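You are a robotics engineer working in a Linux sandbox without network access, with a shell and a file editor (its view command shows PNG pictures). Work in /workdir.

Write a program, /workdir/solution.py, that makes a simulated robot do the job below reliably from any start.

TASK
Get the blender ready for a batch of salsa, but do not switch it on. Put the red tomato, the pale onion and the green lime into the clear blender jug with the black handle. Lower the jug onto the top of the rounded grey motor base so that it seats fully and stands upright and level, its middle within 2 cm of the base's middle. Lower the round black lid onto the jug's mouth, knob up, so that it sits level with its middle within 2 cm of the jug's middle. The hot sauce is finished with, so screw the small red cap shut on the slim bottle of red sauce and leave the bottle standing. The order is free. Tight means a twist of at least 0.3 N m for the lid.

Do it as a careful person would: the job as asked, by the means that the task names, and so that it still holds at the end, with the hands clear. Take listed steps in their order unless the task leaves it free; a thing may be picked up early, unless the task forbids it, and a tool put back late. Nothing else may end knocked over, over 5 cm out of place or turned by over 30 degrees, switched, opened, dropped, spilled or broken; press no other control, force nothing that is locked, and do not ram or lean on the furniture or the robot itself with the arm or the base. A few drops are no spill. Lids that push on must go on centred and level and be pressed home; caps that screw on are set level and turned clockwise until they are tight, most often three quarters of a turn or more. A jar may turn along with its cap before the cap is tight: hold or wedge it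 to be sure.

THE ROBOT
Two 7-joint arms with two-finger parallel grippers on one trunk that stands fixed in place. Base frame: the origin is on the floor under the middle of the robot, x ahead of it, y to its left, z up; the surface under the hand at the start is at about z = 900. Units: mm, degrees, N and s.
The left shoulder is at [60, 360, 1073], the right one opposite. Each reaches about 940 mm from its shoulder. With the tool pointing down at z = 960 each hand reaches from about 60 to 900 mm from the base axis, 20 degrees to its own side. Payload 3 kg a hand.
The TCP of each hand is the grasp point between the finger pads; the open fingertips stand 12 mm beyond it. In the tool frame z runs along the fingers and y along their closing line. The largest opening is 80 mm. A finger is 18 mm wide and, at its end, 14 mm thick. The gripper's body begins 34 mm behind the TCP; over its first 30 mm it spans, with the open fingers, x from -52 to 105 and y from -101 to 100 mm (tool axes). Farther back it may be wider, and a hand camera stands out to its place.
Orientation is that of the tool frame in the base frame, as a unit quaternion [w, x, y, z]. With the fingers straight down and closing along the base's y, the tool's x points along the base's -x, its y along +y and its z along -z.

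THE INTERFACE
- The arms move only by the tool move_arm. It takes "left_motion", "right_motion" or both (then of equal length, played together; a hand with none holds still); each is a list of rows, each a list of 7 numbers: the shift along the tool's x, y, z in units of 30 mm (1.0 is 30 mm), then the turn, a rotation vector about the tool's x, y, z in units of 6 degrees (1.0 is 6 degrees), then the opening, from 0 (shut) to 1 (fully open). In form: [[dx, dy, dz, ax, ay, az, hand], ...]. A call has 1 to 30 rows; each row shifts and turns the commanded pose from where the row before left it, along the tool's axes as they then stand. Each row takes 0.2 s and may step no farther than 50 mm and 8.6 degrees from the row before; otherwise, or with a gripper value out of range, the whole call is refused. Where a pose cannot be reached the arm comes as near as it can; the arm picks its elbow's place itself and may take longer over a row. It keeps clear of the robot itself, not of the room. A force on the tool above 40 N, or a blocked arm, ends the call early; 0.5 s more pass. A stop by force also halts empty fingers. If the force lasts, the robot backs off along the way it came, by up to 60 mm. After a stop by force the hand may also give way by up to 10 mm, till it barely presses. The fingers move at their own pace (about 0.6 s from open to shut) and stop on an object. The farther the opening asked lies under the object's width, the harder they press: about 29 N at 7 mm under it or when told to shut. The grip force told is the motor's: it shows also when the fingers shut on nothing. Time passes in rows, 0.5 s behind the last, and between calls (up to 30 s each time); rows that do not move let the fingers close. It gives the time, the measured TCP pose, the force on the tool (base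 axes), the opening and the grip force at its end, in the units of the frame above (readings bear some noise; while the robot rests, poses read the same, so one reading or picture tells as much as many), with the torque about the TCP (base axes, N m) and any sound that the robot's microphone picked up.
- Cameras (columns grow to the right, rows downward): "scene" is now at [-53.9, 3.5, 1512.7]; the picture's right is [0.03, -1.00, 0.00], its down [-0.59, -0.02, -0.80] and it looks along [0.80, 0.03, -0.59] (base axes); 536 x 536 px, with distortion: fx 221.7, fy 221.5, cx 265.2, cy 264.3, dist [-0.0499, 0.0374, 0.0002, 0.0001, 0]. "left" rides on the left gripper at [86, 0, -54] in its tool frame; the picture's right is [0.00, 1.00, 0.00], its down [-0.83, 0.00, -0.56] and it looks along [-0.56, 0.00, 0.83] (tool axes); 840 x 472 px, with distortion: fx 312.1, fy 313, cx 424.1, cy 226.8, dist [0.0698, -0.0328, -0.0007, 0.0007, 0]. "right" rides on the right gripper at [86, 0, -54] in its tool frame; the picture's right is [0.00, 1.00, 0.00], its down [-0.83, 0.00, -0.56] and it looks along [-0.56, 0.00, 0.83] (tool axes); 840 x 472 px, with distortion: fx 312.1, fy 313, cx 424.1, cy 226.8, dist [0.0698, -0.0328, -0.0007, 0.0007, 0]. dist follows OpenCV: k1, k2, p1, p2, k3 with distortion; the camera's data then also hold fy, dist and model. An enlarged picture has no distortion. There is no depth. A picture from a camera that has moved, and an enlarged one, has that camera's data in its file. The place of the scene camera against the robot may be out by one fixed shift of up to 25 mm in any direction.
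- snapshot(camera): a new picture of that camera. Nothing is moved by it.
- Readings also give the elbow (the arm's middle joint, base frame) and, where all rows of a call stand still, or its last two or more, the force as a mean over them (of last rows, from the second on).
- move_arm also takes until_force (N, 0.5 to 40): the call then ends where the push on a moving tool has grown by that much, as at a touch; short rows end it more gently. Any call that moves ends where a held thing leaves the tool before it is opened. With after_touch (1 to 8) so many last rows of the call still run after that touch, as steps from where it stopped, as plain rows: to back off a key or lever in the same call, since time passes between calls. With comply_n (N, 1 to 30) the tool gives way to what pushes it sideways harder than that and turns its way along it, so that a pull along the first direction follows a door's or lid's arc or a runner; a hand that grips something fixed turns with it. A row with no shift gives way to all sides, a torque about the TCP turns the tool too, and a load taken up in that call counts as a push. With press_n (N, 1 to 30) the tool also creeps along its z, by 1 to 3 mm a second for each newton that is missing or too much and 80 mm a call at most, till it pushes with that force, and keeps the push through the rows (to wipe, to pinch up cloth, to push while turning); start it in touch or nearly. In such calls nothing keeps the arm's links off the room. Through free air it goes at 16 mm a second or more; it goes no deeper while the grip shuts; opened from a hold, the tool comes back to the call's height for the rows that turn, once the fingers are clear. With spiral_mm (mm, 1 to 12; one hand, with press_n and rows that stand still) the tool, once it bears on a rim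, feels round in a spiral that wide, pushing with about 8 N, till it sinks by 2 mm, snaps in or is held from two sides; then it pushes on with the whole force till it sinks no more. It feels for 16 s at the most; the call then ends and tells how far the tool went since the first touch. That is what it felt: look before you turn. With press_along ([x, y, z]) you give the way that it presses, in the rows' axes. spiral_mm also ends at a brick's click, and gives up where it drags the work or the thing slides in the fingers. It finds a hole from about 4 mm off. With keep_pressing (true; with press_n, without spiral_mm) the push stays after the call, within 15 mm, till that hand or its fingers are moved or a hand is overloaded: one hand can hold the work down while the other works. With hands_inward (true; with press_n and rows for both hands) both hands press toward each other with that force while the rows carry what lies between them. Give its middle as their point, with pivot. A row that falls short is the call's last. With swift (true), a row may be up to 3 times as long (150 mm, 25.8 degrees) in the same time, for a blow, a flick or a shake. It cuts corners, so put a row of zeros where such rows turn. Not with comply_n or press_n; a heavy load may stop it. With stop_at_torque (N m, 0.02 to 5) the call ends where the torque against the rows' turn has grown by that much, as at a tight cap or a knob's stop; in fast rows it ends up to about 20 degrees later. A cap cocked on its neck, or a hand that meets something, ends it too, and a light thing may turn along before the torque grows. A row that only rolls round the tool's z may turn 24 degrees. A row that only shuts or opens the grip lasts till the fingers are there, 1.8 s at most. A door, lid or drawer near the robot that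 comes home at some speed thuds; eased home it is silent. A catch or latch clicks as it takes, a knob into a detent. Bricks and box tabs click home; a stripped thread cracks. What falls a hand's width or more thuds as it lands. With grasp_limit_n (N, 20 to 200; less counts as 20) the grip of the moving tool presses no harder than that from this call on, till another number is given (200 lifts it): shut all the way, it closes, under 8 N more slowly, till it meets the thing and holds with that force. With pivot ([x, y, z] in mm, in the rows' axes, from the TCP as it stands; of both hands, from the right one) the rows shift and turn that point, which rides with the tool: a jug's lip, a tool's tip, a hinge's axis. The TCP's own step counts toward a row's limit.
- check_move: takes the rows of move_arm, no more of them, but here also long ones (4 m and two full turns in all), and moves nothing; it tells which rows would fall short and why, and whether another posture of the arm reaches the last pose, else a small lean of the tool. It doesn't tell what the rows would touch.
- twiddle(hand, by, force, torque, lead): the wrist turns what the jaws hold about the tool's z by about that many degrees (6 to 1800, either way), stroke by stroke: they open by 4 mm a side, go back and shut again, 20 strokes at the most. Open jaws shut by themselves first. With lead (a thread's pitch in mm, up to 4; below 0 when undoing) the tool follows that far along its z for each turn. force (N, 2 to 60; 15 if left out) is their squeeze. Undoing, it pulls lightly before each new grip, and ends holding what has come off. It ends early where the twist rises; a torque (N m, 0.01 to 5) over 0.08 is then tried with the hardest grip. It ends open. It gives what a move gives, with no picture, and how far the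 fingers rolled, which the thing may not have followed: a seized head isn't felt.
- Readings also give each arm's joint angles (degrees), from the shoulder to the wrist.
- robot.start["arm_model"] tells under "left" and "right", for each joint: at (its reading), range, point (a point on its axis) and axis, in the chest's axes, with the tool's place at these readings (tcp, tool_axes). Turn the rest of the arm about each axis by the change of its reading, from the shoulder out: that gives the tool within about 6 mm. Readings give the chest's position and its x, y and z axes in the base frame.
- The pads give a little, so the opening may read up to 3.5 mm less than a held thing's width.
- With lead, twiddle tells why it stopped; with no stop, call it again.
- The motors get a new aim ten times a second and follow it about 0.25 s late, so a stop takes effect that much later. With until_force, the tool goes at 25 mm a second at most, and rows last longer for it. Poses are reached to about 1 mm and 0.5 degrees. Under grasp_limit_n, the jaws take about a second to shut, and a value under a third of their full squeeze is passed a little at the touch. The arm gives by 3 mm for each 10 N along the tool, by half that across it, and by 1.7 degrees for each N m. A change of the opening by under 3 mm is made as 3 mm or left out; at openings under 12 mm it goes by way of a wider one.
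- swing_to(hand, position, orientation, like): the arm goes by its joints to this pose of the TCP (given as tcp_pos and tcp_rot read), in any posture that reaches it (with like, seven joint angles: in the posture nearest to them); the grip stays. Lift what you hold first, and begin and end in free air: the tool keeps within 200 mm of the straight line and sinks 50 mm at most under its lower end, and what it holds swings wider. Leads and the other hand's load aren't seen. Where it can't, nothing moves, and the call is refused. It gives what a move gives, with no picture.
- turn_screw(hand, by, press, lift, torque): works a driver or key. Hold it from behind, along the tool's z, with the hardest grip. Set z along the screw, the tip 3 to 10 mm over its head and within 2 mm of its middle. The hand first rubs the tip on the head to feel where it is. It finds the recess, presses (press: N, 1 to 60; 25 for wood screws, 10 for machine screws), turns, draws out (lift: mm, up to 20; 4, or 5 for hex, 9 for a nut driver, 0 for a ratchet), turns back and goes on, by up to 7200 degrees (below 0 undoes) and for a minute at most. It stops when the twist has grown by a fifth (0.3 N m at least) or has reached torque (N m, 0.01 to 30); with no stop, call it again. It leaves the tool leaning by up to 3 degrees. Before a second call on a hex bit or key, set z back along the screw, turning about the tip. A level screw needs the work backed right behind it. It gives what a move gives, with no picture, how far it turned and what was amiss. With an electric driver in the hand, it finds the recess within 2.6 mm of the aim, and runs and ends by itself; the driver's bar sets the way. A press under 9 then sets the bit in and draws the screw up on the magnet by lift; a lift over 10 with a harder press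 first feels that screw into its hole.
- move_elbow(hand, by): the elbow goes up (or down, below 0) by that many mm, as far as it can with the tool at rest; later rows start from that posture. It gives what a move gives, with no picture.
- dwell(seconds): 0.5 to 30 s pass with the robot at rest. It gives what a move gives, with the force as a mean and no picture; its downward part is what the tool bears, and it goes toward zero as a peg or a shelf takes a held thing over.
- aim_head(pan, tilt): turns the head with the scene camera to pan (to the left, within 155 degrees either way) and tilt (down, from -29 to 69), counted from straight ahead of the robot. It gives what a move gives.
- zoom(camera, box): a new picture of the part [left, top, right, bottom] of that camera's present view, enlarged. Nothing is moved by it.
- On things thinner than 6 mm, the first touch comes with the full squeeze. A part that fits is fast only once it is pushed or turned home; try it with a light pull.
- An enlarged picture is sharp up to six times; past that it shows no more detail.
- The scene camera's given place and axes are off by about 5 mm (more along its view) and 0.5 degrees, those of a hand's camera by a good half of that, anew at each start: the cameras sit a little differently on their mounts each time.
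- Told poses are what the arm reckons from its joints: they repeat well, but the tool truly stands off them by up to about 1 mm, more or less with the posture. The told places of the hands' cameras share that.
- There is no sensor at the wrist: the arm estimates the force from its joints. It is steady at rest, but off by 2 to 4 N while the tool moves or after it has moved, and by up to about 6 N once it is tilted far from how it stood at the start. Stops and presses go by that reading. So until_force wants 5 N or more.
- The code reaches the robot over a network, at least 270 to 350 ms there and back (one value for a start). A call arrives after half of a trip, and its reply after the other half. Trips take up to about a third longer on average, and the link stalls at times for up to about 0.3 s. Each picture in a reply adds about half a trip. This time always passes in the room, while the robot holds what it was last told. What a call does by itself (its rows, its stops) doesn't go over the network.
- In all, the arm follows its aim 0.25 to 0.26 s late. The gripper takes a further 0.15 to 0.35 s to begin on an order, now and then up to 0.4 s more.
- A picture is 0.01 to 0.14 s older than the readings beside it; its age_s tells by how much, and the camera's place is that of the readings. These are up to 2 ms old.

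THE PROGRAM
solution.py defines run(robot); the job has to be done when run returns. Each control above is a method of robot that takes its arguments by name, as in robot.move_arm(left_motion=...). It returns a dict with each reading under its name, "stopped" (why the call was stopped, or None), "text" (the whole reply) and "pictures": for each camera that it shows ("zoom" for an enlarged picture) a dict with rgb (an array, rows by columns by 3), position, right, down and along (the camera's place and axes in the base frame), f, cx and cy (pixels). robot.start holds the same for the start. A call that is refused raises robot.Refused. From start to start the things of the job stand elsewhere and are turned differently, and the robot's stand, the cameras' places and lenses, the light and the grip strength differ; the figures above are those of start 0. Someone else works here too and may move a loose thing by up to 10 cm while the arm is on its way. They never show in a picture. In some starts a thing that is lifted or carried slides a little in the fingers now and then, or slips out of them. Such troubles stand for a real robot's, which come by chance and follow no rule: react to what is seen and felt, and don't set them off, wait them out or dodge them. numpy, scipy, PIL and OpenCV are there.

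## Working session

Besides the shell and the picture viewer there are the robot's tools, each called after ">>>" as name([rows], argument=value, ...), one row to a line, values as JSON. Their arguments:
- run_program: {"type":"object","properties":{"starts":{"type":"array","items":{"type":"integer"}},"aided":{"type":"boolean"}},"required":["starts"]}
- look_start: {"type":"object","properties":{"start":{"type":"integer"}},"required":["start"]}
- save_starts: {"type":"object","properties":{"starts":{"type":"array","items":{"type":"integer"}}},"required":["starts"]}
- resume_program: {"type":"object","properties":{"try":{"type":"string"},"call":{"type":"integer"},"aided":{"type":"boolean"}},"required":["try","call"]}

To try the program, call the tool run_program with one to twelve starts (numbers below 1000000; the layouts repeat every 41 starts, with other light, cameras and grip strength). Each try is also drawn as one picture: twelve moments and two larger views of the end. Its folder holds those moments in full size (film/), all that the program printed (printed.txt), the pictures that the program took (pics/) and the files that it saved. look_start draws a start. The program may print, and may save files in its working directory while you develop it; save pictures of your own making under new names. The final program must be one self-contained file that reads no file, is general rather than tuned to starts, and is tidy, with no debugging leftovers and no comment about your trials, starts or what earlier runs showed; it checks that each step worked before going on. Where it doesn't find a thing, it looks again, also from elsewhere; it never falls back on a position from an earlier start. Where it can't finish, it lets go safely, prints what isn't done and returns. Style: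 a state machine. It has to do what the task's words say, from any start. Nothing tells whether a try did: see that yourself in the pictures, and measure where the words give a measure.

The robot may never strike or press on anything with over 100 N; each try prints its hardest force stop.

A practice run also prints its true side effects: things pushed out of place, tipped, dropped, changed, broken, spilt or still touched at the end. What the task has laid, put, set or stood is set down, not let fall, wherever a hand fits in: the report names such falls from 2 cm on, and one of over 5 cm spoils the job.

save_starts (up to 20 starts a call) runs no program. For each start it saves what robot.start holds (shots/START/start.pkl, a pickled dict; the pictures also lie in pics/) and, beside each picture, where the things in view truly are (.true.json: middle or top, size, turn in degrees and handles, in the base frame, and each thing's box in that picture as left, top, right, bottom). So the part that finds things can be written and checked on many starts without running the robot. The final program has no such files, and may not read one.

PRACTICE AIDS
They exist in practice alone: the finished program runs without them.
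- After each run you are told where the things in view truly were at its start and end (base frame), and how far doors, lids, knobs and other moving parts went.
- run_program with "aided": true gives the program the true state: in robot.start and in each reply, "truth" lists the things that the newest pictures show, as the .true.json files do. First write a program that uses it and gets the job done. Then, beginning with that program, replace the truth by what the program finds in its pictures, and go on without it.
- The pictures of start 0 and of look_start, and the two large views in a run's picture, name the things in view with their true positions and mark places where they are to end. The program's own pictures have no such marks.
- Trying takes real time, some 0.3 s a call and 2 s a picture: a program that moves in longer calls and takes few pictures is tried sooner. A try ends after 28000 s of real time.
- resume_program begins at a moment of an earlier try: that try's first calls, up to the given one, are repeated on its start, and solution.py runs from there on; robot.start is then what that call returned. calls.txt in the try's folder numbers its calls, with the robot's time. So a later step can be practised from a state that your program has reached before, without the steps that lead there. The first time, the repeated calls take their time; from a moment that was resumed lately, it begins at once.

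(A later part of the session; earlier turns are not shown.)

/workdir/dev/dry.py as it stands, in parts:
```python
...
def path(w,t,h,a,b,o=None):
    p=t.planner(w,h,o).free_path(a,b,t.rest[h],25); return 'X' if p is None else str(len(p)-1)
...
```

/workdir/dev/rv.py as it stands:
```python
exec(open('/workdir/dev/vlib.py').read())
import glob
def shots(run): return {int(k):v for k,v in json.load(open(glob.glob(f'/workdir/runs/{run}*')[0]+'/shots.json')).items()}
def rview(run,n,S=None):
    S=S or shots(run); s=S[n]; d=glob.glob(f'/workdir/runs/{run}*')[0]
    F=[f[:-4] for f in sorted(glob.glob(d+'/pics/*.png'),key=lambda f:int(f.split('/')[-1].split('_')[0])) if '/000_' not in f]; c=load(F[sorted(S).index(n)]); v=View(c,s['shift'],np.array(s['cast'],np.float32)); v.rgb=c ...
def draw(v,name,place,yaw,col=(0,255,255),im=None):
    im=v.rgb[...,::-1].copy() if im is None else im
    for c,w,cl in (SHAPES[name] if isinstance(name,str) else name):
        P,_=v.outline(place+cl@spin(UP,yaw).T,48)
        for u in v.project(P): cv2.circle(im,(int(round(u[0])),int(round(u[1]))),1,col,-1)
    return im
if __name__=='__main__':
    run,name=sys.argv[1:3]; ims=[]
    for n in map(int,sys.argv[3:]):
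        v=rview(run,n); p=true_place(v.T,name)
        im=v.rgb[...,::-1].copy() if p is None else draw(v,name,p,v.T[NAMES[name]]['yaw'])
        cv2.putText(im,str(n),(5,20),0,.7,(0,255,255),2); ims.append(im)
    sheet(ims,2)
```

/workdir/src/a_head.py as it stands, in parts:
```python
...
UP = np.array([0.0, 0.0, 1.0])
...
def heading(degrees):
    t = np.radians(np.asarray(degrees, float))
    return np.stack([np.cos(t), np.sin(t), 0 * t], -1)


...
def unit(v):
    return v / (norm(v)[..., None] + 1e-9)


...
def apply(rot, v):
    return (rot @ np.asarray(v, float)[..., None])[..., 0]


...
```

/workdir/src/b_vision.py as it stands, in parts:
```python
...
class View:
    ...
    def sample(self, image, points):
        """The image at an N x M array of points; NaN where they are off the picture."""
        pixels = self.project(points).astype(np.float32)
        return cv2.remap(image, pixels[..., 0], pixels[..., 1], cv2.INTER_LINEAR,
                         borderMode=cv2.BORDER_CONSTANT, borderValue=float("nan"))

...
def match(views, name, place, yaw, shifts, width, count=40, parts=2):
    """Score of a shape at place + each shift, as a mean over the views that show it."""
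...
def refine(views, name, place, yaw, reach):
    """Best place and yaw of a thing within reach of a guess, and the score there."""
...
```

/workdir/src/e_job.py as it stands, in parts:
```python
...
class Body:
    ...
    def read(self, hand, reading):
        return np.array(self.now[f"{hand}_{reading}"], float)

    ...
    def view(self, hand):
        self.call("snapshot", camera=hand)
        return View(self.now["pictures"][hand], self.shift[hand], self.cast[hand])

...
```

```bash
cd /workdir; sed -n 301,600p src/e_job.py; cat dev/debug_tail.py
```

```text
        return "survey"

    def give_up(self):
        for hand in HANDS:
            try:
                self.body.grip(hand, 80)
            except Trouble as trouble:
                print(trouble)
        return "report"

    def report(self):
        missing = [text for step, text in {**BLENDER_STEPS, **SAUCE_STEPS}.items() if step not in self.done]
        print("Not done: " + "; ".join(missing) + "." if missing else "The blender is ready and the sauce is shut.")
        return "end"

    # ---- looking

    def find_things(self, views, names):
        """Brings the beliefs about the named things up to date, as far as the views show them."""
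        world = self.world
        for name in SCORES:
            stowed = name in self.done and name not in world.place
            covered = name == "base" and self.on_base()
            if name in names and not stowed and not covered and not (name in world.place and self.confirm(views, name)):
                if name in self.lost or name not in world.place:
                    self.search_for(views, name, None)
                    if name in FRUITS and name in self.lost:
                        self.seek_in_jug(views, name)
                elif name not in self.done:
                    self.search_for(views, name, world.place[name])
            hull = RED_HULLS.get(name)
            for view in views if hull is not None else ():
                if name in world.place:
                    view.drain(world.place[name] + hull)
                elif name in self.done and "jug" in world.place:
                    view.drain(world.place["jug"] + turned((55, 20), (66, JUG_HEIGHT)))

    def confirm(self, views, name):
        """Whether a thing is seen about where it is believed to be. A belief from close by beats a far view."""
        world = self.world
        known, lost = world.place[name], name in self.lost
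        place, yaw, score = max((refine([view], name, known, world.yaw[name], 10) for view in views), key=lambda fit: fit[2])
        if score < SCORES[name][lost]:
            return False
        if lost:
            world.place[name], world.yaw[name] = place, yaw
            self.lost.discard(name)
        return True

    def on_base(self):
        """Whether the jug stands on the base, and so hides the hub by which the base is known."""
        carried = self.in_hand is not None and self.plan.name == "jug"
        return not carried and self.world.place.get("jug", 0 * UP)[2] > COUNTER + 50

    def search_for(self, views, name, near):
        """Searches the free part of the counter, or only that around a place."""
        world = self.world
        tiles = world.from_room(grid(np.arange(40, 640, 80), np.arange(40, 720, 80), [COUNTER]))
        others = [(world.place[other], radius_of(other) + radius_of(name) - 22)
                  for other in world.place if other != name and other not in self.lost]

        def allowed(places):
            free = world.on_counter(places, 10) & (near is None or norm(flat(places - near)) < 125)
            for place, distance in others:
                free &= norm(flat(places - place)) > distance
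            return free

        place, yaw, score = search(views, name, tiles if near is None else tiles[norm(flat(tiles - near)) < 180], allowed)
        if score > SCORES[name][1] and (near is None or norm(place - near) > 15):
            world.place[name], world.yaw[name] = place, yaw
            self.lost.discard(name)
            self.done.discard(name)

    def seek_in_jug(self, views, name):
        """Counts a fruit as done if it shows inside the jug."""
        world = self.world
        if "jug" in world.place and max(fruit_in_jug(view, name, world.place["jug"]) for view in views) > 0.35:
            world.place.pop(name, None)
            self.lost.discard(name)
            self.done.add(name)

    def look_at(self, target):
        """A view of a place on the counter from nearly above it, by the hand that gets there more easily."""
        toward = unit(flat(-target))
        eyes = np.array([flat(target) + back * toward + z * UP for back in (30, 120, 220) for z in (1330, 1420)])
        self.rest_hands()
        options = [(hand, self.tactics.planner(self.world, hand).viewpoint(target, eyes, self.tactics.rest[hand]))
                   for hand in HANDS]
        hand, pose = min(options, key=lambda option: cost_of(option[1]))
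        if pose is not None:
            self.travel(hand, pose.q)
        return [self.body.view(hand)]

    def sight(self, hand, name, reach, strictness=1.0):
        """Measures a thing from close by. The flatter the line of sight, the less it tells of the thing's distance."""
        world, view = self.world, self.body.view(hand)
        known, yaw, mouth = world.place[name], world.yaw[name], world.cap_mouth
        bottle = "bottle side" if view.origin[2] < known[2] + 150 else "cap on" if "cap" in self.done else "bottle"
        shape = {"bottle": bottle, "cap": "cap top"}.get(name, name)
        if name == "jug":
            place, score = standing_jug(view, known, reach, not self.done.isdisjoint(FRUITS))
        elif name == "cap" and known[2] < COUNTER + 50:
            place, mouth, score = lie_of_cap(view, known, mouth, reach)
        else:
            place, yaw, score = refine([view], shape, known, yaw, reach)
        if score < strictness * SCORES[name][0] or norm(place - known) > reach:
            self.lost.add(name)
            raise Trouble(f"the {name} is not where it was expected")
        ray = unit(known + SHAPES[shape][-1][2].mean(0)[2] * UP - view.origin)
        doubt, away = max(1 - (ray[2] / 0.55) ** 2, 0), unit(flat(ray))
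        world.place[name], world.yaw[name], world.cap_mouth = place - doubt * ((place - known) @ away) * away, yaw, mouth
        self.lost.discard(name)

    def check_base(self):
        known = self.world.place["base"]
        self.find_things([self.body.view(OTHER[self.plan.hand])], ["base"])
        if norm(self.world.place["base"] - known) > 0:
            raise Trouble("the motor base has moved")

    def aim_at_mouth(self):
        """With a fruit over the jug, makes sure that the jug is there: by its rim, or else by the idle hand's view."""
        plan, known = self.plan, self.world.place["jug"]
        place, score = standing_jug(self.body.view(plan.hand), known, 7, True)
        if score > 0.2:
            self.world.place["jug"] = (known + place) / 2
            self.aim(self.world.place["jug"])
        elif not self.confirm([self.body.view(OTHER[plan.hand])], "jug"):
            self.lost.add("jug")
            raise Trouble("the jug is not where it was expected")

    def aim_at_neck(self):
        plan, world = self.plan, self.world
        place, _, score = refine([self.body.view(plan.hand)], "neck", world.place["bottle"], 0, 7)
        if score < 0.25:
            self.lost.add("bottle")
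            raise Trouble("the bottle is not where it was expected")
        world.place["bottle"] = place
        self.aim(place)

    def aim(self, middle):
        """Shifts the end of the plan sideways, so that the held thing comes over this middle."""
        shift = flat(middle - self.plan.foot)
        self.plan.update(end=self.plan.end + shift, foot=self.plan.foot + shift)

    # ---- handling

    def plan_step(self, step):
        world, tactics = self.world, self.tactics
        needs = {"jug": ("jug", "base"), "cap": ("cap", "bottle"), "screw": ("bottle",), "home": ("bottle",)}
        if not all(name in world.place for name in needs.get(step, (step, "jug"))):
            return None
        if step == "home":
            return tactics.back_to(world, "bottle", self.home)
        if step == "screw":
            return tactics.screwing(world, 3) if "cap" in self.done else None
        if step == "cap" and world.cap_mouth[2] >= 0:
            return tactics.righting(world)
        if step in FRUITS:
            return tactics.into_jug(world, step)
        return {"jug": tactics.onto_base, "lid": tactics.onto_jug, "cap": tactics.onto_bottle}[step](world)

    def travel(self, hand, q):
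        """Moves an arm through free air to a posture; where that fails, by a closer way and in shorter stages."""
        planner = self.tactics.planner(self.world, hand, self.body.posture(OTHER[hand]))
        for margin, stage in (25, 45), (25, 25), (20, 20), (16, 15), (12, 15), (8, 10):
            route = planner.free_path(self.body.posture(hand), q, self.tactics.rest[hand], margin)
            if route is not None:
                with contextlib.suppress(Refusal):
                    return self.body.swing(hand, planner.arm, route, stage)
        raise Trouble(f"no free way for the {hand} arm")

    def rest_hands(self):
        for hand, q in self.tactics.rest.items():
            if np.abs(self.body.posture(hand) - q).max() > 12:
                self.travel(hand, q)
            if self.body.asked[hand] < 80:
                self.body.grip(hand, 80)

    def approach(self, hand, plan, name, opening):
        """Goes in along the fingers, in stages, and aims anew at each by what the hand's camera sees."""
        planned, way, mouth = plan.place, norm(plan.place - plan.before), self.world.cap_mouth
        self.body.grip(hand, opening)
        for distance in (way / 3, 0, None):
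            self.sight(hand, name, 14, 0.6 if distance is None else 1)
            if self.world.cap_mouth @ mouth < 0.96:
                raise Trouble("the cap lies otherwise than was thought")
            if distance is None:
                break
            plan["place"] = self.world.place[name] + plan.offset
            if norm(plan.place - planned) > 14:
                raise Trouble(f"the {name} has moved")
            self.backs[hand] = opening, way - distance
            if self.body.move(hand, (plan.place - distance * plan.axes[:, 2], plan.axes), 5, touch=9):
                if norm(self.body.pose(hand)[0] - plan.place) > 4:
                    raise Trouble(f"the hand met something on its way to the {name}")
        if "path" in plan:
            plan.path[0] = plan.place + LIFT * UP

    def back_off(self, hand):
        """Opens the fingers and draws them back along themselves."""
        opening, distance = self.backs.pop(hand)
        self.body.grip(hand, opening)
        place, axes = self.body.pose(hand)
        self.body.move(hand, (place - distance * axes[:, 2], axes), 10, within=25)

    def feel_for_tomato(self):
        """Shuts a little farther each time till the tomato is just held: asked for more, the jaws would crush it."""
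        hand, body = self.plan.hand, self.body
        while body.asked[hand] > 56:
            first = body.read(hand, "grip_force")
            body.grip(hand, body.asked[hand])
            force = (first + body.read(hand, "grip_force")) / 2
            if 2.4 < force < 7:
                return
            opening = body.asked[hand] - (1 if force < 1.2 else 0.6)
            body.grip(hand, opening + 5)
            body.grip(hand, opening)

    def let_go(self):
        """Opens the hand and draws it clear. The thing is taken to be where it was left, till it has been seen."""
        plan, world = self.plan, self.world
        place = self.body.pose(plan.hand)[0]
        at_start, at_end = norm(place - plan.place), norm(place - plan.end)
        if at_end < min(at_start, 80):
            sunk = SEATS[plan.name][0] if plan.name in SEATS and plan.goal != "counter" else 0
            world.place[plan.name], world.yaw[plan.name] = plan.foot - sunk * UP, world.yaw[plan.name] + plan.turn
            if "end_lean" in plan:
                mouth = plan.end_axes @ plan.axes.T @ world.cap_mouth
                world.cap_mouth = np.sign(mouth[2]) * UP if abs(mouth[2]) > 0.7 else unit(flat(mouth))
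        self.lost.add(plan.name)
        self.in_hand, self.backs[plan.hand] = None, (GRIPS[plan.name][0], 60 if min(at_start, at_end) < 100 else 0)
        self.back_off(plan.hand)

    def holding(self):
        hand, (least, most) = self.plan.hand, HOLDS[self.plan.name][2:]
        return least < self.body.read(hand, "opening") < most and self.body.read(hand, "grip_force") > 0.6

    def check_hold(self):
        if not self.holding():
            raise Trouble(f"the {self.plan.name} is not in the hand")

    def corrected(self, pose):
        """The pose that puts the held thing where this planned pose would, given how it now sits in the fingers."""
        (place, axes), (tilt, foot) = pose, self.in_hand
        return place + axes @ (-self.plan.offset @ self.plan.axes - tilt @ foot), axes @ tilt

    def above_end(self):
        """How much higher the held thing is than the plan would have it at its end."""
        return self.body.pose(self.plan.hand)[0][2] - self.corrected((self.plan.end, self.plan.end_axes))[0][2]

    def bring(self, pose, pace, touch=None):
        """Moves the held thing to a planned pose, going on after a slide in the fingers; tells of a touch."""
        hand = self.plan.hand
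        for _ in range(6):
            try:
                touched = self.body.move(hand, self.corrected(pose), pace, touch)
            except Slip:
                self.body.grip(hand, self.body.asked[hand])
                self.check_hold()
                self.see_hold()
            else:
                self.check_hold()
                return touched
        raise Trouble(f"the {self.plan.name} keeps slipping")

    def see_hold(self):
        """Sees how a thing now hangs in the fingers, where that matters for setting it down."""
        plan = self.plan
        place, axes = self.body.pose(plan.hand)
        if plan.name == "jug":
            offset = spin(UP, bearing(axes[:, 1]) - bearing(plan.axes[:, 1])) @ plan.offset
            foot, axis, score = hanging_jug(self.body.view(plan.hand), place - flat(offset), offset[2])
            tilt = Rotation.align_vectors([UP @ plan.axes], [axis @ axes])[0]
            if score > 0.35 and np.degrees(tilt.magnitude()) < 30:
                self.in_hand = tilt.as_matrix(), (foot - place) @ axes
        elif plan.name not in FRUITS and "end_lean" not in plan:
            foot = place + axes @ self.in_hand[1]
            shape = {"bottle": "cap on" if "cap" in self.done else "neck"}.get(plan.name, plan.name)
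            drop, score = slide_in_fingers(self.body.view(plan.hand), shape, foot)
            if score > 0.45 and drop > 4.5:
                self.in_hand = np.eye(3), (foot - drop * UP - place) @ axes
                if drop > 8 and len(self.trail) == 1:
                    raise Trouble(f"the {plan.name} has slid to the tips of the fingers")

    def steady(self, pose):
        """Makes up for any sag or slide of the held thing at a planned pose; tells whether there was one."""
        self.see_hold()
        askew = steps(self.body.pose(self.plan.hand), self.corrected(pose), 3.5, 1.5) > 1
        if askew:
            self.bring(pose, 8)
        return askew


def run(robot):
    Job(robot).run()


# ======== practice-only logging
import json, time, os
np.set_printoptions(precision=1, suppress=True, linewidth=220)
_N={'tomato':'tomato','onion':'onion','lime':'lime','lid':'blender lid','jug':'blender jug','base':'blender','bottle':'hot sauce bottle','cap':'lid','cap top':'lid','cap lying':'lid','cap on':'hot sauce bottle','bottle side':'hot sauce bottle','neck':'hot sauce bottle'}
_log=open('log.txt','w'); _T={}; _n=[0]; _shots={}; _clock=[0]
def L(*a): print(f'{_n[0]:3d} {_clock[0]:6.1f}',*a,file=_log,flush=True)
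def _tp(n):
    t=_T.get(_N[n])
    if t is None: return None
    p=np.array(t['centre'],float)
    if n=='jug': p=p-25*heading(t['yaw'])
    p[2]=t['foot_top_z'][0]; return p
_call=Body.call
def _c(self,control,**a):
    _n[0]+=1
    try: r=_call(self,control,**a)
    except Trouble as e: L('REFUSED',e); raise
    _clock[0]=self.now['clock']
    if control=='snapshot':
        _T.clear()
        for t in self.now.get('truth') or []: _T[t['name']]=t
        h=a['camera']; _shots[_n[0]]=dict(hand=h,shift=list(map(float,self.shift[h])),cast=list(map(float,self.cast[h])),truth=dict(_T),pos=self.now[h+'_tcp_pos'],rot=self.now[h+'_tcp_rot'],opening=self.now[h+'_opening'])
        json.dump(_shots,open('shots.json','w'))
    else:
        h=a.get('hand') or ('left' if 'left_motion' in a else 'right')
        L('   ',control,h,self.read(h,'tcp_pos'),'op',self.read(h,'opening'),'gf',self.read(h,'grip_force'),'F',self.read(h,'ft_force'),'q',self.posture(h).round().astype(int),('dq %.0f'%np.abs(self.posture(h)-a['like']).max()) if 'like' in a else '',(r or '')[:110], {k:v for k,v in self.now.items() if k in('fingers rolled','strokes')} or '',[l for l in self.now['text'].split('\n') if not l.startswith(('left','right','clock','chest','head','stopped'))] or '')
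    return r
Body.call=_c
_refine=refine; _quiet=[0]
def refine(views,name,place,yaw,reach):
    r=_refine(views,name,place,yaw,reach)
    if not _quiet[0]:
        t=_tp(name); L('  SEE',name,'%.2f'%r[2],'at',r[0],'moved',r[0]-place,'err',None if t is None else r[0]-t,'tilt',_T.get(_N[name],{}).get('tilt'))
    else: _sc.append('%s %.2f'%(name,r[2]) if reach==10 else '')
    return r
_sc=[]
_sl=slide_in_fingers
def slide_in_fingers(view,name,foot):
    r=_sl(view,name,foot); t=_tp(name); L('  SEE slide',name,'%.2f'%r[1],'drop',r[0],'belief err',None if t is None else foot-t,'tilt',_T.get(_N[name],{}).get('tilt')); return r
_lc=lie_of_cap
def lie_of_cap(view,place,mouth,reach):
    r=_lc(view,place,mouth,reach); L('  SEE lie',mouth,'->',r[1]); return r
_sj=standing_jug
def standing_jug(view,foot,reach,filled):
    r=_sj(view,foot,reach,filled); t=_tp('jug'); L('  SEE jug rim','F' if filled else 'E','%.2f'%r[1],'at',r[0],'moved',r[0]-foot,'err',None if t is None else r[0]-t,'tilt',_T.get(_N['jug'],{}).get('tilt')); return r
_hj=hanging_jug
def hanging_jug(view,middle,drop):
    r=_hj(view,middle,drop); t=_T.get(_N['jug'],{}); R=Rotation.from_rotvec(np.cross(UP,r[1])).as_matrix(); L('  SEE jug hanging','%.2f'%r[2],'at',r[0],'lean %.1f'%np.degrees(np.arccos(r[1][2])),'middle err',None if not t else r[0]+R@(102.5*UP+25*heading(t['yaw']))-t['centre'],'tilt',t.get('tilt')); return r
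_fj=fruit_in_jug
def fruit_in_jug(view,name,foot):
    r=_fj(view,name,foot); L('  SEE in jug',name,'%.2f'%r); return r
_ft=Job.find_things
def _f(self,views,names):
    _quiet[0]=1; _ft(self,views,names); _quiet[0]=0
    L('  FOUND',' '.join(f'{n}{(self.world.place[n]-_tp(n)).round().astype(int)}' if _tp(n) is not None else f'{n}@{self.world.place[n].round().astype(int)}' for n in self.world.place),'lost',self.lost); L('  CONF',' '.join(x for x in _sc if x)); _sc.clear()
Job.find_things=_f
_search=search
def search(views,name,tiles,allowed):
    r=_search(views,name,tiles,allowed); t=_tp(name); L('  SEARCH',name,len(views),'%.2f'%r[2],r[0],'true',t); return r
def _wrap(name):
    f=getattr(Job,name)
    def g(self):
        t0=time.process_time(); L(name.upper())
        try: r=f(self)
        except Trouble as e: L('TROUBLE',name,e); raise
        if name=='orient': L('room',self.world.origin,self.world.turn,self.body.shift)
        if name=='choose' and r=='reach':
            p=self.plan; L('PLAN',self.steps[0],p.name,'->',p.goal,p.hand,'cost %.0f'%p.cost,'lean',p.get('lean'),'place',p.place,'end',p.get('end'),'cpu %.0f'%(time.process_time()-t0))
        return r
    setattr(Job,name,g)
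for _s in 'orient survey choose reach grasp carry lower seat release screw recover give_up report'.split(): _wrap(_s)
```

```bash
cd /workdir; cat dev/crop.py dev/capt.py dev/lg.sh dev/cp.sh dev/tr.sh; python3 dev/crop.py lid 046_start20:56,65,67,69,110,112,114 043_start20:71,90
```

```text
import sys; exec(open('/workdir/dev/rv.py').read().split("if __name__")[0])
def crop(v,p,half=30,size=200):
    u=v.project(np.array(p,float)); r=half/v.pixel_size(p)
    M=np.array([[2*r/size,0,u[0]-r],[0,2*r/size,u[1]-r]])
    return cv2.warpAffine(v.rgb[...,::-1].copy(),M,(size,size),flags=cv2.INTER_CUBIC|cv2.WARP_INVERSE_MAP)
def tile(ims,n):
    while len(ims)%n: ims.append(ims[0]*0)
    cv2.imwrite('/workdir/v/a.png',np.vstack([np.hstack(ims[i:i+n]) for i in range(0,len(ims),n)]))
if __name__=='__main__':
    ims=[]
    for a in sys.argv[2:]:
        run,ns=a.split(':'); S=shots(run)
        for n in map(int,ns.split(',')):
            v=rview(run,n,S); t=v.T.get(sys.argv[1])
            if t is None: continue
            im=crop(v,t['centre']); cv2.putText(im,f"{n} t{t['tilt']}",(3,14),0,.5,(0,255,255),1); ims.append(im)
    tile(ims,6)
exec(open('/workdir/dev/rv.py').read().split("\nif __name__")[0])
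import re,os
for run in sys.argv[1:]:
  for d in sorted(glob.glob(f'/workdir/runs/{run}*')):
    r=d.split('/')[-1]
    if not os.path.exists(d+'/shots.json'): continue
    S=shots(r); out=[]
    for l in open(d+'/log.txt'):
        m=re.match(r'\s*(\d+)\s+\S+\s+SEE cap top \S+ at \[(.*?)\]',l)
        if m and float(m[2].split()[2])<950:
            n=int(m[1]); p=np.array(m[2].split(),float); v=rview(r,n,S)
            f,_,a=refine([v],'cap top',p,0,14); g,y,b=refine([v],'cap lying',f,0,8)
            out.append(f"{n} t{v.T.get('lid',{}).get('tilt')} {a:.2f}/{b:.2f} h{hollow(v,f+18*UP,UP):.2f} o{np.degrees(np.arcsin(unit(v.origin-f-18*UP)[2])):.0f}")
    print(r,' | '.join(out),flush=True)
#!/bin/bash
# lg.sh run [pattern] : log without swings
grep -v "swing_to\|SURVEY\|CHOOSE\| REACH\| GRASP" /workdir/runs/$1*/log.txt | sed "s/{'fingers rolled.*}//; s/ q \[[^]]*\]//" | cut -c1-${W:-190}
#!/bin/bash
for d in /workdir/runs/$1_start*; do echo -n "${d##*_start}: "; sed 's/at \[[^]]*\]//; s/moved \[[^]]*\]//' $d/log.txt | awk '/PLAN .* cap ->/{p=1; printf "[lean %s]",$12; n=0} /PLAN/&&!/cap ->/{p=0} p&&/SEE slide/{match($0,/err \[[^]]*\]/); e=substr($0,RSTART+4,RLENGTH-4)} p&&/SEE neck/{match($0,/err \[[^]]*\]/); printf " held %s neck %s %s",e,$5,substr($0,RSTART+4,RLENGTH-4)} p&&/SEAT/{s=1} p&&s&&/move_arm/{n++} p&&/RELEASE|RECOVER/{if(s)printf " pokes %d ",(n+1)/3; s=0} END{print ""}'; done
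#!/bin/bash
# context of each trouble
for d in /workdir/runs/$1*; do grep -v "swing_to\|SURVEY\|CHOOSE\| REACH\| GRASP\|CONF" $d/log.txt | sed "s/{'fingers rolled.*}//; s/ q \[[^]]*\]//; s/stopped in row//; s/   */ /g" | grep -B${2:-3} -A${3:-0} TROUBLE | cut -c1-${W:-135} | sed "s/^/${d##*_start}| /"; done
```

```bash
cd /workdir; W=170 dev/lg.sh 046 | tail -110
```

```text
112  646.3   SEE lie [ 1.  -0.2 -0. ] -> [ 1.  -0.2 -0. ]
113  649.4     move_arm left [509.5 273.  918. ] op 51.8 gf 0.1 F [ 0.4 -1.4  1. ]    
114  649.4   SEE cap top 0.67 at [507.6 274.4 900. ] moved [-1.6  1.   0. ] err [-1.4  1.4  6. ] tilt 90
114  649.4   SEE cap lying 0.78 at [510.2 273.3 900. ] moved [1. 0. 0.] err [1.2 0.3 6. ] tilt 90
114  649.4   SEE cap lying 0.78 at [510.4 273.2 900. ] moved [ 0.2 -0.2  0. ] err [1.4 0.2 6. ] tilt 90
114  649.4   SEE lie [ 1.  -0.2 -0. ] -> [ 1.  -0.2 -0. ]
115  652.7     move_arm left [509.6 273.  918.1] op 27.0 gf 18.1 F [ 0.3 -1.4  1.1]    
115  652.7 CARRY
116  654.2     move_arm left [509.4 273.5 940.2] op 27.0 gf 18.1 F [ 0.2 -0.6  0.4]    
117  655.2     move_arm left [511.2 273.8 942.4] op 27.0 gf 18.4 F [-0.4 -0.5  0.6]    
118  662.1     move_arm left [593.  273.9 942.3] op 27.0 gf 18.3 F [0.  0.3 0.4]    
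118  662.1 LOWER
119  664.9     move_arm left [592.3 274.8 917.2] op 27.0 gf 18.3 F [-0.2 -1.4  2.6]  stopped in row 10 (left hand): the force on the tool changed by as much as was asked;
119  664.9 RELEASE
120  666.5     move_arm left [592.3 274.8 917.1] op 52.0 gf 0.0 F [-0.2 -1.5  1.5]    
121  668.6     move_arm left [550.4 255.8 955.3] op 52.0 gf 0.1 F [-0.9 -0.5  2.1]    
122  668.6   SEE cap top 0.83 at [581.6 275.8 900. ] moved [-10.7   0.7   0. ] err [-0.4  0.8  0. ] tilt 0
122  668.6   SEE cap lying 0.60 at [581.6 276.2 900. ] moved [-10.7   1.1   0. ] err [-0.4  1.2  0. ] tilt 0
122  668.6   SEE cap lying 0.59 at [582.6 274.7 900. ] moved [ 1.  -1.5  0. ] err [ 0.6 -0.3  0. ] tilt 0
122  668.6   SEE lie [-0. -0. -1.] -> [-0. -0. -1.]
126  677.0     move_arm left [ 309.9  330.  1399.9] op 80.0 gf 0.0 F [ 1.  -0.7  0.2]    
128  677.0   FOUND base[-1 -1  0] jug[1 0 0] lid[0 0 0] bottle[-1  0  0] cap@[582 276 900] lost set()
128  677.0   CONF lid 0.00 lid 0.23 jug 0.67 jug 0.60 bottle 0.41 bottle 0.59 cap 0.81 cap 0.01
128  677.0 PLAN jug cap -> bottle left cost 25 lean 0.0 place [581.6 275.8 915.5] end [ 367.   109.  1098.5] cpu 4
131  689.1     move_arm left [ 581.2  275.7 1005.8] op 52.0 gf 0.1 F [-1.5 -1.3  0.6]    
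132  689.1   SEE cap top 0.85 at [581.3 275.  900. ] moved [-0.3 -0.8  0. ] err [-0.7  0.   0. ] tilt 0
132  689.1   SEE cap lying 0.72 at [578.7 277.4 900. ] moved [-2.9  1.6  0. ] err [-3.3  2.4  0. ] tilt 0
132  689.1   SEE cap lying 0.67 at [578.6 277.4 900. ] moved [-0.2  0.   0. ] err [-3.4  2.4  0. ] tilt 0
132  689.1   SEE lie [-0. -0. -1.] -> [-0. -0. -1.]
133  693.4     move_arm left [581.9 276.7 945.6] op 52.0 gf 0.0 F [-1.5  0.1  0.5]    
134  693.4   SEE cap top 0.83 at [581.3 275.3 900. ] moved [0.  0.3 0. ] err [-0.7  0.3  0. ] tilt 0
134  693.4   SEE cap lying 0.67 at [576.4 278.9 900. ] moved [-4.9  3.9  0. ] err [-5.6  3.9  0. ] tilt 0
134  693.4   SEE cap lying 0.73 at [577.2 279.4 900. ] moved [0.8 0.5 0. ] err [-4.8  4.4  0. ] tilt 0
134  693.4   SEE lie [-0. -0. -1.] -> [-0. -0. -1.]
135  696.5     move_arm left [581.  274.7 915.6] op 52.0 gf 0.0 F [-2.2 -1.5  1.3]    
136  696.5   SEE cap top 0.78 at [581.3 275.6 900. ] moved [0.  0.3 0. ] err [-0.7  0.6  0. ] tilt 0
136  696.5   SEE cap lying 0.45 at [571.5 283.6 900. ] moved [-9.9  8.3  0. ] err [-10.5   8.6   0. ] tilt 0
136  696.5   SEE cap lying 0.55 at [574.6 281.3 900. ] moved [ 3.2 -2.3  0. ] err [-7.4  6.3  0. ] tilt 0
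136  696.5   SEE lie [-0. -0. -1.] -> [-0. -0. -1.]
137  699.7     move_arm left [581.  274.6 915.5] op 27.0 gf 19.2 F [-2.3 -1.5  1.5]    
137  699.7 CARRY
138  701.2     move_arm left [581.4 275.5 937. ] op 27.0 gf 18.9 F [-1.1 -1.7  2. ]    
139  701.2   SEE slide cap 0.80 drop -0.5 belief err [-0.6  1.5 -0.5] tilt 0
140  705.1     move_arm left [ 472.4  292.5 1123.7] op 27.0 gf 18.7 F [-1.3  0.8  0.7]    
141  705.1   SEE slide cap 0.85 drop 0.5 belief err [-0.5  0.5  0.2] tilt 0
142  708.8     move_arm left [ 366.8  109.1 1122.4] op 27.0 gf 19.2 F [ 0.4 -0.6  1.4]    
143  708.8   SEE slide cap 0.86 drop 0.0 belief err [-0.2  0.1 -0.1] tilt 0
143  708.8 SEAT
144  708.8   SEE neck 0.61 at [366.  110.2 900. ] moved [-1.   1.2  0. ] err [-2.   1.2  0. ] tilt 0
145  711.6     move_arm left [ 366.2  109.9 1103. ] op 27.0 gf 19.7 F [-1.5 -2.4  1. ]    
146  715.4     move_arm left [ 366.3  110.4 1086.6] op 27.0 gf 19.3 F [ 0.3 -0.1  1.3]  stopped in row 15 (left hand): the force on the tool changed by as much as was ask
146  715.4 RELEASE
147  717.0     move_arm left [ 366.3  110.4 1086.6] op 52.2 gf 0.1 F [ 0.5 -0.4  1. ]    
148  719.3     move_arm left [ 366.1  110.3 1146.8] op 52.2 gf 0.0 F [0.3 0.8 0.1]    
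149  719.3   SEE cap top 0.86 at [ 364.9  110.9 1072. ] moved [-1.1  0.7  0. ] err [-1.1  0.9  1. ] tilt 0
151  723.5     move_arm left [ 310.4  330.  1400.2] op 80.0 gf 0.0 F [-0.4 -0.3  0.4]    
153  723.5   FOUND base[-1 -1  0] jug[1 0 0] lid[0 0 0] bottle[0 0 0] lost set()
153  723.5   CONF lid 0.00 lid 0.23 jug 0.64 jug 0.59 bottle 0.45 bottle 0.65
153  723.5 PLAN jug bottle -> held right cost 9 lean None place [366.6 105.2 987. ] end None cpu 2
159  739.9     move_arm right [ 376.4   27.6 1031.6] op 71.5 gf 0.0 F [-0.1  1.   0.1]    
160  739.9   SEE bottle side 0.48 at [366.  109.4 900. ] moved [ 0.  -0.8  0. ] err [ 0.  -0.6  0. ] tilt 0
161  743.9     move_arm right [ 369.6   79.2 1002.3] op 71.5 gf 0.0 F [0.3 0.9 1.5]    
162  743.9   SEE bottle side 0.42 at [365.9 109.  900. ] moved [ 0. -1.  0.] err [-0.1 -1.   0. ] tilt 0
163  746.7     move_arm right [366.8 105.1 987. ] op 71.5 gf 0.0 F [0.6 0.2 1.3]    
164  746.7   SEE bottle side 0.43 at [365.6 110.  900. ] moved [-0.3  0.   0. ] err [-0.4  0.   0. ] tilt 0
165  749.5     move_arm right [366.7 105.2 987.1] op 45.6 gf 37.6 F [0.5 0.1 1.3]    
165  749.5 SCREW
167  754.6     move_arm left [ 365.6  109.9 1131.9] op 49.9 gf 0.0 F [ 0.  -0.4  1.7]    
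168  754.6   SEE cap on 0.81 at [366.1 110.5 900. ] moved [0.5 0.5 0. ] err [0.1 0.5 0. ] tilt 0
169  757.3     move_arm left [ 366.6  111.1 1102.2] op 49.9 gf 0.0 F [-0.4 -1.   2.1]    
170  757.3   SEE cap on 0.78 at [366.1 110.5 900. ] moved [0. 0. 0.] err [0.1 0.5 0. ] tilt 0
171  759.5     move_arm left [ 366.1  110.3 1087.3] op 49.9 gf 0.0 F [-0.4 -0.8  1.3]    
172  759.5   SEE cap on 0.70 at [365.8 109.7 900. ] moved [-0.3 -0.8  0. ] err [-0.2 -0.3  0. ] tilt 0
173  762.3     move_arm left [ 365.9  110.3 1086.2] op 26.7 gf 38.4 F [-0.4 -1.3  0.9]    
174  789.8     twiddle left [ 365.4  110.2 1083.8] op 41.9 gf 0.1 F [-1.8 -0.4 -0.4]  the twist at the wrist rose to the torque asked for  ['fingers rolled: 260.0', 'stro
175  791.2     move_arm left [ 365.4  110.1 1083.8] op 49.9 gf 0.1 F [-1.7 -0.4 -0.4]    
176  793.1     move_arm left [ 366.   110.7 1128.6] op 49.9 gf 0.1 F [-1.6 -1.7 -1.6]    
177  793.1   SEE cap on 0.71 at [366.9 112.2 900. ] moved [1.1 2.4 0. ] err [0.9 2.2 0. ] tilt 0
180  799.4     move_arm right [366.6 105.2 987.1] op 71.5 gf 0.0 F [0.2 0.2 1.3]    
181  802.2     move_arm right [ 376.2   27.1 1031.8] op 71.5 gf 0.0 F [-0.8  1.   1.6]    
182  803.9     move_arm left [ 309.6  330.1 1399.9] op 80.0 gf 0.0 F [-0.2  0.2 -1.5]    
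188  817.5     move_arm right [ 309.9 -330.  1399.9] op 79.5 gf 0.0 F [ 0.9  2.2 -0.8]    
190  817.5   FOUND base[-1 -1  0] jug[1 0 0] lid[0 0 0] bottle[1 0 0] lost set()
190  817.5   CONF lid 0.00 lid 0.23 jug 0.67 jug 0.60 bottle 0.46 bottle 0.66
190  817.5 PLAN jug bottle -> home left cost 5 lean -12.0 place [ 366.6  109.7 1062. ] end [ 491.  -26. 1062.] cpu 2
192  825.3     move_arm left [ 360.4  127.  1149.7] op 56.0 gf 0.2 F [-2.  -0.4  2.1]    
193  825.3   SEE cap on 0.73 at [365.3 112.6 900. ] moved [-1.3  2.9  0. ] err [-0.7  2.6  0. ] tilt 0
194  829.4     move_arm left [ 363.2  118.7 1091.4] op 56.0 gf 0.1 F [-1.6 -0.5  1. ]    
195  829.4   SEE cap on 0.60 at [365.3 111.6 900. ] moved [ 0. -1.  0.] err [-0.7  1.6  0. ] tilt 0
196  832.3     move_arm left [ 364.2  113.  1062.3] op 56.0 gf 0.0 F [0.2 0.1 1.5]    
197  832.3   SEE cap on 0.77 at [365.9 109.9 900. ] moved [ 0.8 -2.1  0. ] err [-0.1 -0.1  0. ] tilt 0
198  835.2     move_arm left [ 364.4  112.2 1063.4] op 21.3 gf 37.9 F [ 0.  -0.4  1.4]    
198  835.2 CARRY
199  837.4     move_arm left [ 365.3  112.3 1083.1] op 21.3 gf 38.2 F [-1.  -0.5 -0.9]    
200  837.4   SEE slide cap on 0.74 drop -0.5 belief err [-0.6  3.2 -0.9] tilt 1
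201  839.0     move_arm left [ 366.9  109.8 1085.9] op 21.3 gf 38.5 F [-0.9 -0.6 -0.8]    
202  839.0   SEE slide cap on 0.74 drop -0.5 belief err [-0.3  2.9 -1.1] tilt 1
203  842.5     move_arm left [ 490.8  -26.8 1085.9] op 21.3 gf 38.1 F [-0.9  2.5 -1.5]    
204  842.5   SEE slide cap on 0.76 drop -0.5 belief err [-1.2  2.6 -0.1] tilt 1
204  842.5 LOWER
205  842.5   SEE slide cap on 0.75 drop 0.0 belief err [-1.2  2.6 -0.1] tilt 1
206  846.7     move_arm left [ 491.   -26.2 1061.1] op 21.3 gf 37.5 F [-0.6  1.6 -3.4]  stopped in row 11 (left hand): the force on the tool changed by as much as was ask
206  846.7 RELEASE
207  848.3     move_arm left [ 491.1  -26.3 1061.3] op 56.3 gf 0.0 F [-0.6  1.6 -1. ]    
208  850.4     move_arm left [ 484.5  -15.3 1119.8] op 56.3 gf 0.0 F [ 0.4  0.5 -0.6]    
209  850.4   SEE cap on 0.70 at [491.  -27.1 900. ] moved [ 0.  -1.1  0. ] err [-1.   1.9  0. ] tilt 0
212  856.4     move_arm left [ 309.7  330.4 1399.6] op 80.0 gf 0.1 F [-0.2 -0.1 -0.9]    
214  856.4   FOUND base[-1 -1  0] jug[1 0 0] lid[0 0 0] bottle[-1  2  0] lost set()
214  856.4   CONF lid 0.00 lid 0.23 jug 0.66 jug 0.60 bottle 0.61 bottle 0.57
214  856.4 REPORT
```

View /workdir/v/a.png

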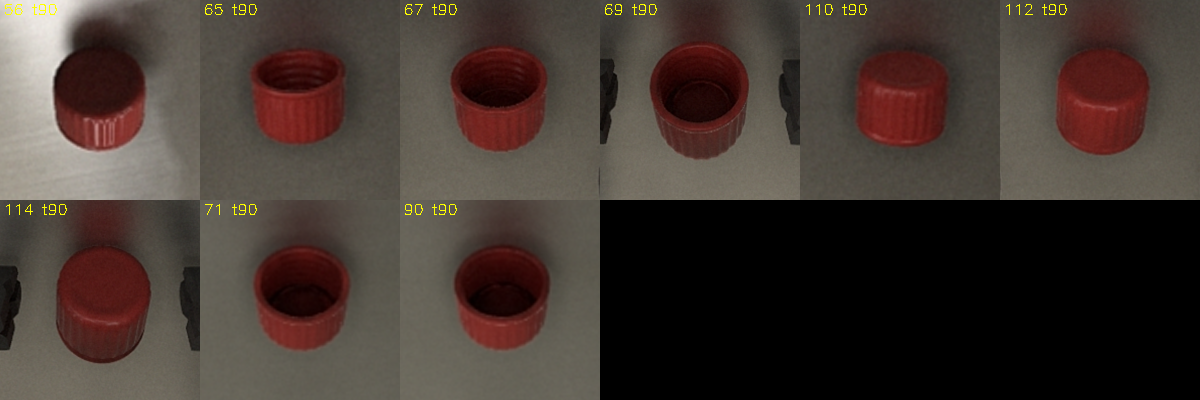

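```bash
cd /workdir; grep -h "SEE lie" runs/046*/log.txt runs/043*/log.txt| head -60; grep -h "SEE cap lying" runs/046*/log.txt | awk '$1==56||$1==65||$1==67||$1==69||$1==110||$1==112||$1==114' | cut -c1-140
```

```text
  7  430.2   SEE lie [-0. -0. -1.] -> [0. 0. 1.]
 33  473.5   SEE lie [0. 0. 1.] -> [0. 0. 1.]
 35  477.5   SEE lie [0. 0. 1.] -> [0. 0. 1.]
 37  480.4   SEE lie [0. 0. 1.] -> [0. 0. 1.]
 46  504.0   SEE lie [-0.9  0.3  0. ] -> [-0.9  0.4  0. ]
 56  529.1   SEE lie [-0.9  0.4  0. ] -> [ 0.9 -0.4 -0. ]
 65  547.3   SEE lie [ 0.9 -0.4 -0. ] -> [ 0.9 -0.4 -0. ]
 67  551.5   SEE lie [ 0.9 -0.4 -0. ] -> [ 0.9 -0.4 -0. ]
 69  554.7   SEE lie [ 0.9 -0.4 -0. ] -> [ 0.9 -0.4 -0. ]
 78  575.7   SEE lie [-0. -0. -1.] -> [0. 0. 1.]
 89  596.2   SEE lie [0. 0. 1.] -> [0. 0. 1.]
 91  600.5   SEE lie [0. 0. 1.] -> [0. 0. 1.]
 93  603.3   SEE lie [0. 0. 1.] -> [0. 0. 1.]
100  622.1   SEE lie [ 1.  -0.2  0. ] -> [ 1.  -0.2 -0. ]
110  642.1   SEE lie [ 1.  -0.2 -0. ] -> [ 1.  -0.2 -0. ]
112  646.3   SEE lie [ 1.  -0.2 -0. ] -> [ 1.  -0.2 -0. ]
114  649.4   SEE lie [ 1.  -0.2 -0. ] -> [ 1.  -0.2 -0. ]
122  668.6   SEE lie [-0. -0. -1.] -> [-0. -0. -1.]
132  689.1   SEE lie [-0. -0. -1.] -> [-0. -0. -1.]
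134  693.4   SEE lie [-0. -0. -1.] -> [-0. -0. -1.]
136  696.5   SEE lie [-0. -0. -1.] -> [-0. -0. -1.]
 56  529.1   SEE cap lying 0.77 at [476. 256. 900.] moved [-0.8  1.   0. ] err [ 0. -0.  1.] tilt 90
 56  529.1   SEE cap lying 0.77 at [476.  256.2 900. ] moved [0.  0.2 0. ] err [0.  0.2 1. ] tilt 90
 65  547.3   SEE cap lying 0.83 at [474.2 256.2 900. ] moved [-1.8  0.   0. ] err [-1.8  0.2  1. ] tilt 90
 65  547.3   SEE cap lying 0.83 at [474.1 256.3 900. ] moved [-0.2  0.2  0. ] err [-1.9  0.3  1. ] tilt 90
 67  551.5   SEE cap lying 0.83 at [474.3 256.3 900. ] moved [0.3 0.  0. ] err [-1.7  0.3  1. ] tilt 90
 67  551.5   SEE cap lying 0.83 at [474.3 256.3 900. ] moved [0. 0. 0.] err [-1.7  0.3  1. ] tilt 90
 69  554.7   SEE cap lying 0.75 at [474.1 256.6 900. ] moved [-0.3  0.3  0. ] err [-1.9  0.6  1. ] tilt 90
 69  554.7   SEE cap lying 0.75 at [474.2 256.6 900. ] moved [0.2 0.  0. ] err [-1.8  0.6  1. ] tilt 90
110  642.1   SEE cap lying 0.83 at [508.7 273.5 900. ] moved [-3.1 -0.3  0. ] err [-0.3  0.5  6. ] tilt 90
110  642.1   SEE cap lying 0.83 at [508.7 273.5 900. ] moved [0. 0. 0.] err [-0.3  0.5  6. ] tilt 90
112  646.3   SEE cap lying 0.84 at [509.2 273.5 900. ] moved [0.5 0.  0. ] err [0.2 0.5 6. ] tilt 90
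112  646.3   SEE cap lying 0.84 at [509.2 273.3 900. ] moved [ 0.  -0.2  0. ] err [0.2 0.3 6. ] tilt 90
114  649.4   SEE cap lying 0.78 at [510.2 273.3 900. ] moved [1. 0. 0.] err [1.2 0.3 6. ] tilt 90
114  649.4   SEE cap lying 0.78 at [510.4 273.2 900. ] moved [ 0.2 -0.2  0. ] err [1.4 0.2 6. ] tilt 90
```

```bash
cd /workdir; cat dev/rv.py | head -40; cat > dev/mouth.py <<'E'
exec(open('/workdir/dev/rv.py').read().split("\nif __name__")[0])
import re,os
def feats(view,middle,axis):
    near = axis * np.sign((view.origin - middle) @ axis)
    end = middle + 9 * near
    op=unit(view.origin - end) @ near
    circle = Rotation.align_vectors([near], [UP])[0].apply(heading(np.arange(0, 360, 10)))
    red = view.sample(view.log[..., 0], end + np.arange(3, 14.1, 0.5)[:, None, None] * circle)
    return op,near,red
for run in sys.argv[1:]:
  for d in sorted(glob.glob(f'/workdir/runs/{run}*')):
    r=d.split('/')[-1]
    if not os.path.exists(d+'/shots.json'): continue
    S=shots(r); done=set()
    for l in open(d+'/log.txt'):
        m=re.match(r'\s*(\d+)\s+\S+\s+SEE cap top \S+ at \[(.*?)\]',l)
        if m and float(m[2].split()[2])<950 and m[1] not in done:
            done.add(m[1])
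            n=int(m[1]); p=np.array(m[2].split(),float); v=rview(r,n,S); t=v.T.get('lid',{}).get('tilt')
            if t is None: continue
            if 45<t<135:
                g,y,b=refine([v],'cap lying',p,0,10); g,y,b=refine([v],'cap lying',g,y,4); op,near,red=feats(v,g+13.5*UP,heading(y))
            else:
                op,near,red=feats(v,p+9*UP,-UP)
            print(r,n,'tilt',t,'open %.2f'%op,np.round(near,1),'h %.2f'%(np.median(red[-7:].max(0)) - np.median(red[:10])),' '.join('%.1f'%x for x in np.median(red,1)[::2]),flush=True)
E
python3 dev/mouth.py 046 043 044
```

```text
exec(open('/workdir/dev/vlib.py').read())
import glob
def shots(run): return {int(k):v for k,v in json.load(open(glob.glob(f'/workdir/runs/{run}*')[0]+'/shots.json')).items()}
def rview(run,n,S=None):
    S=S or shots(run); s=S[n]; d=glob.glob(f'/workdir/runs/{run}*')[0]
    F=[f[:-4] for f in sorted(glob.glob(d+'/pics/*.png'),key=lambda f:int(f.split('/')[-1].split('_')[0])) if '/000_' not in f]; c=load(F[sorted(S).index(n)]); v=View(c,s['shift'],np.array(s['cast'],np.float32)); v.rgb=c['rgb']; v.T=s['truth']; v.s=s; return v
def draw(v,name,place,yaw,col=(0,255,255),im=None):
    im=v.rgb[...,::-1].copy() if im is None else im
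    for c,w,cl in (SHAPES[name] if isinstance(name,str) else name):
        P,_=v.outline(place+cl@spin(UP,yaw).T,48)
        for u in v.project(P): cv2.circle(im,(int(round(u[0])),int(round(u[1]))),1,col,-1)
    return im
if __name__=='__main__':
    run,name=sys.argv[1:3]; ims=[]
    for n in map(int,sys.argv[3:]):
        v=rview(run,n); p=true_place(v.T,name)
        im=v.rgb[...,::-1].copy() if p is None else draw(v,name,p,v.T[NAMES[name]]['yaw'])
        cv2.putText(im,str(n),(5,20),0,.7,(0,255,255),2); ims.append(im)
    sheet(ims,2)
046_start20 7 tilt 180 open 0.55 [0. 0. 1.] h 1.12 3.7 3.7 3.8 3.8 3.8 3.8 3.9 3.9 4.1 4.6 4.8 4.8
046_start20 33 tilt 180 open 0.56 [0. 0. 1.] h 0.74 4.0 4.0 4.0 4.0 4.1 4.2 4.2 4.2 4.4 4.6 4.7 4.7
046_start20 35 tilt 180 open 0.33 [0. 0. 1.] h 0.80 3.9 3.9 3.9 3.9 3.9 3.9 4.0 4.1 4.2 4.5 4.6 4.6
046_start20 37 tilt 180 open 0.14 [0. 0. 1.] h 0.94 3.9 3.9 3.9 3.9 4.0 4.0 4.1 4.2 4.3 4.6 4.8 4.8
046_start20 46 tilt 90 open 0.18 [-0.9  0.4  0. ] h 0.08 4.4 4.4 4.5 4.5 4.4 4.3 4.3 4.3 4.3 4.4 4.4 4.5
046_start20 56 tilt 90 open 0.26 [0.7 0.7 0. ] h -0.02 4.1 4.1 4.1 4.1 4.1 4.1 4.1 4.1 4.1 4.1 4.1 4.1
046_start20 65 tilt 90 open 0.46 [-0.9  0.4  0. ] h 0.13 4.3 4.3 4.3 4.3 4.3 4.3 4.2 4.2 4.2 4.4 4.3 4.4
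046_start20 67 tilt 90 open 0.67 [-0.9  0.4  0. ] h 0.35 4.2 4.2 4.2 4.2 4.2 4.2 4.2 4.2 4.3 4.3 4.3 4.4
046_start20 69 tilt 90 open 0.81 [-0.9  0.4  0. ] h 0.54 4.0 4.0 4.0 4.0 4.0 4.1 4.1 4.2 4.3 4.4 4.4 4.5
046_start20 78 tilt 180 open 0.99 [0. 0. 1.] h 0.68 4.2 4.2 4.1 4.0 4.0 4.0 4.0 4.1 4.2 4.6 4.6 4.5
046_start20 89 tilt 180 open 0.94 [0. 0. 1.] h 1.23 3.6 3.5 3.3 3.4 3.5 3.6 3.7 3.8 4.0 4.5 4.7 4.6
046_start20 91 tilt 180 open 1.00 [0. 0. 1.] h 0.84 4.0 3.9 3.9 3.8 3.8 3.8 3.4 3.9 4.1 4.5 4.7 4.5
046_start20 93 tilt 180 open 0.99 [0. 0. 1.] h 0.72 4.1 4.1 4.1 4.0 3.9 3.9 3.9 4.1 4.2 4.5 4.7 4.4
046_start20 100 tilt 90 open 0.85 [ 1.  -0.2 -0. ] h 0.98 3.2 3.2 3.3 3.3 3.4 3.4 3.4 3.5 3.7 3.7 3.9 4.2
046_start20 110 tilt 90 open 0.45 [-1.   0.2  0. ] h 0.01 4.5 4.5 4.5 4.5 4.5 4.5 4.5 4.5 4.5 4.4 4.4 4.3
046_start20 112 tilt 90 open 0.66 [-1.   0.2  0. ] h 0.02 4.6 4.6 4.6 4.6 4.6 4.6 4.6 4.6 4.6 4.5 4.5 4.4
046_start20 114 tilt 90 open 0.80 [-1.   0.2  0. ] h 0.02 4.6 4.6 4.6 4.6 4.5 4.5 4.5 4.6 4.6 4.5 4.4 4.5
046_start20 122 tilt 0 open 0.99 [0. 0. 1.] h 0.02 4.6 4.6 4.6 4.6 4.6 4.6 4.6 4.6 4.6 4.5 4.4 4.3
046_start20 132 tilt 0 open 0.85 [0. 0. 1.] h -0.02 4.8 4.8 4.8 4.8 4.8 4.8 4.8 4.8 4.8 4.7 4.5 4.5
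046_start20 134 tilt 0 open 0.68 [0. 0. 1.] h -0.01 4.7 4.7 4.7 4.7 4.7 4.7 4.7 4.7 4.7 4.7 4.6 4.6
046_start20 136 tilt 0 open 0.50 [0. 0. 1.] h 0.25 4.5 4.5 4.5 4.5 4.5 4.5 4.5 4.5 4.5 4.6 4.7 4.7
043_start20 7 tilt 180 open 0.55 [0. 0. 1.] h 1.13 3.7 3.7 3.8 3.8 3.8 3.8 3.8 3.9 4.2 4.7 4.8 4.8
043_start20 46 tilt 180 open 0.55 [0. 0. 1.] h 0.66 4.0 4.1 4.1 4.1 4.1 4.2 4.2 4.3 4.4 4.6 4.7 4.7
043_start20 48 tilt 180 open 0.33 [0. 0. 1.] h 0.73 4.1 4.1 4.1 4.1 4.1 4.1 4.2 4.2 4.4 4.6 4.7 4.8
043_start20 50 tilt 180 open 0.14 [0. 0. 1.] h 0.85 4.0 4.1 4.1 4.1 4.1 4.2 4.2 4.2 4.4 4.8 4.9 4.9
043_start20 59 tilt 90 open 0.18 [-1.   0.1  0. ] h 0.14 4.4 4.4 4.4 4.4 4.4 4.3 4.3 4.3 4.3 4.4 4.5 4.5
043_start20 71 tilt 90 open 0.79 [-1.   0.2  0. ] h 0.46 4.0 4.0 4.0 4.0 4.1 4.1 4.1 4.2 4.3 4.3 4.3 4.5
043_start20 81 tilt 90 open -0.01 [-1.   0.1  0. ] h 0.00 4.9 4.9 4.9 4.9 4.9 4.9 4.9 4.9 4.9 4.9 4.9 4.9
043_start20 90 tilt 90 open 0.80 [-1.   0.2  0. ] h 0.48 3.9 3.9 4.0 4.0 4.0 4.0 4.1 4.1 4.2 4.2 4.3 4.4
043_start20 98 tilt 90 open 0.09 [-1.   0.1  0. ] h 0.09 4.6 4.6 4.6 4.5 4.5 4.5 4.5 4.5 4.6 4.6 4.6 4.6
043_start20 106 tilt 90 open 0.80 [-1.   0.2  0. ] h 0.53 3.9 3.9 3.9 3.9 4.0 4.0 4.0 4.0 4.0 4.1 4.2 4.4
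043_start20 117 tilt 90 open 0.16 [-1.   0.2  0. ] h 0.42 4.5 4.5 4.5 4.4 4.4 4.4 4.4 4.4 4.4 4.7 4.8 4.8
```

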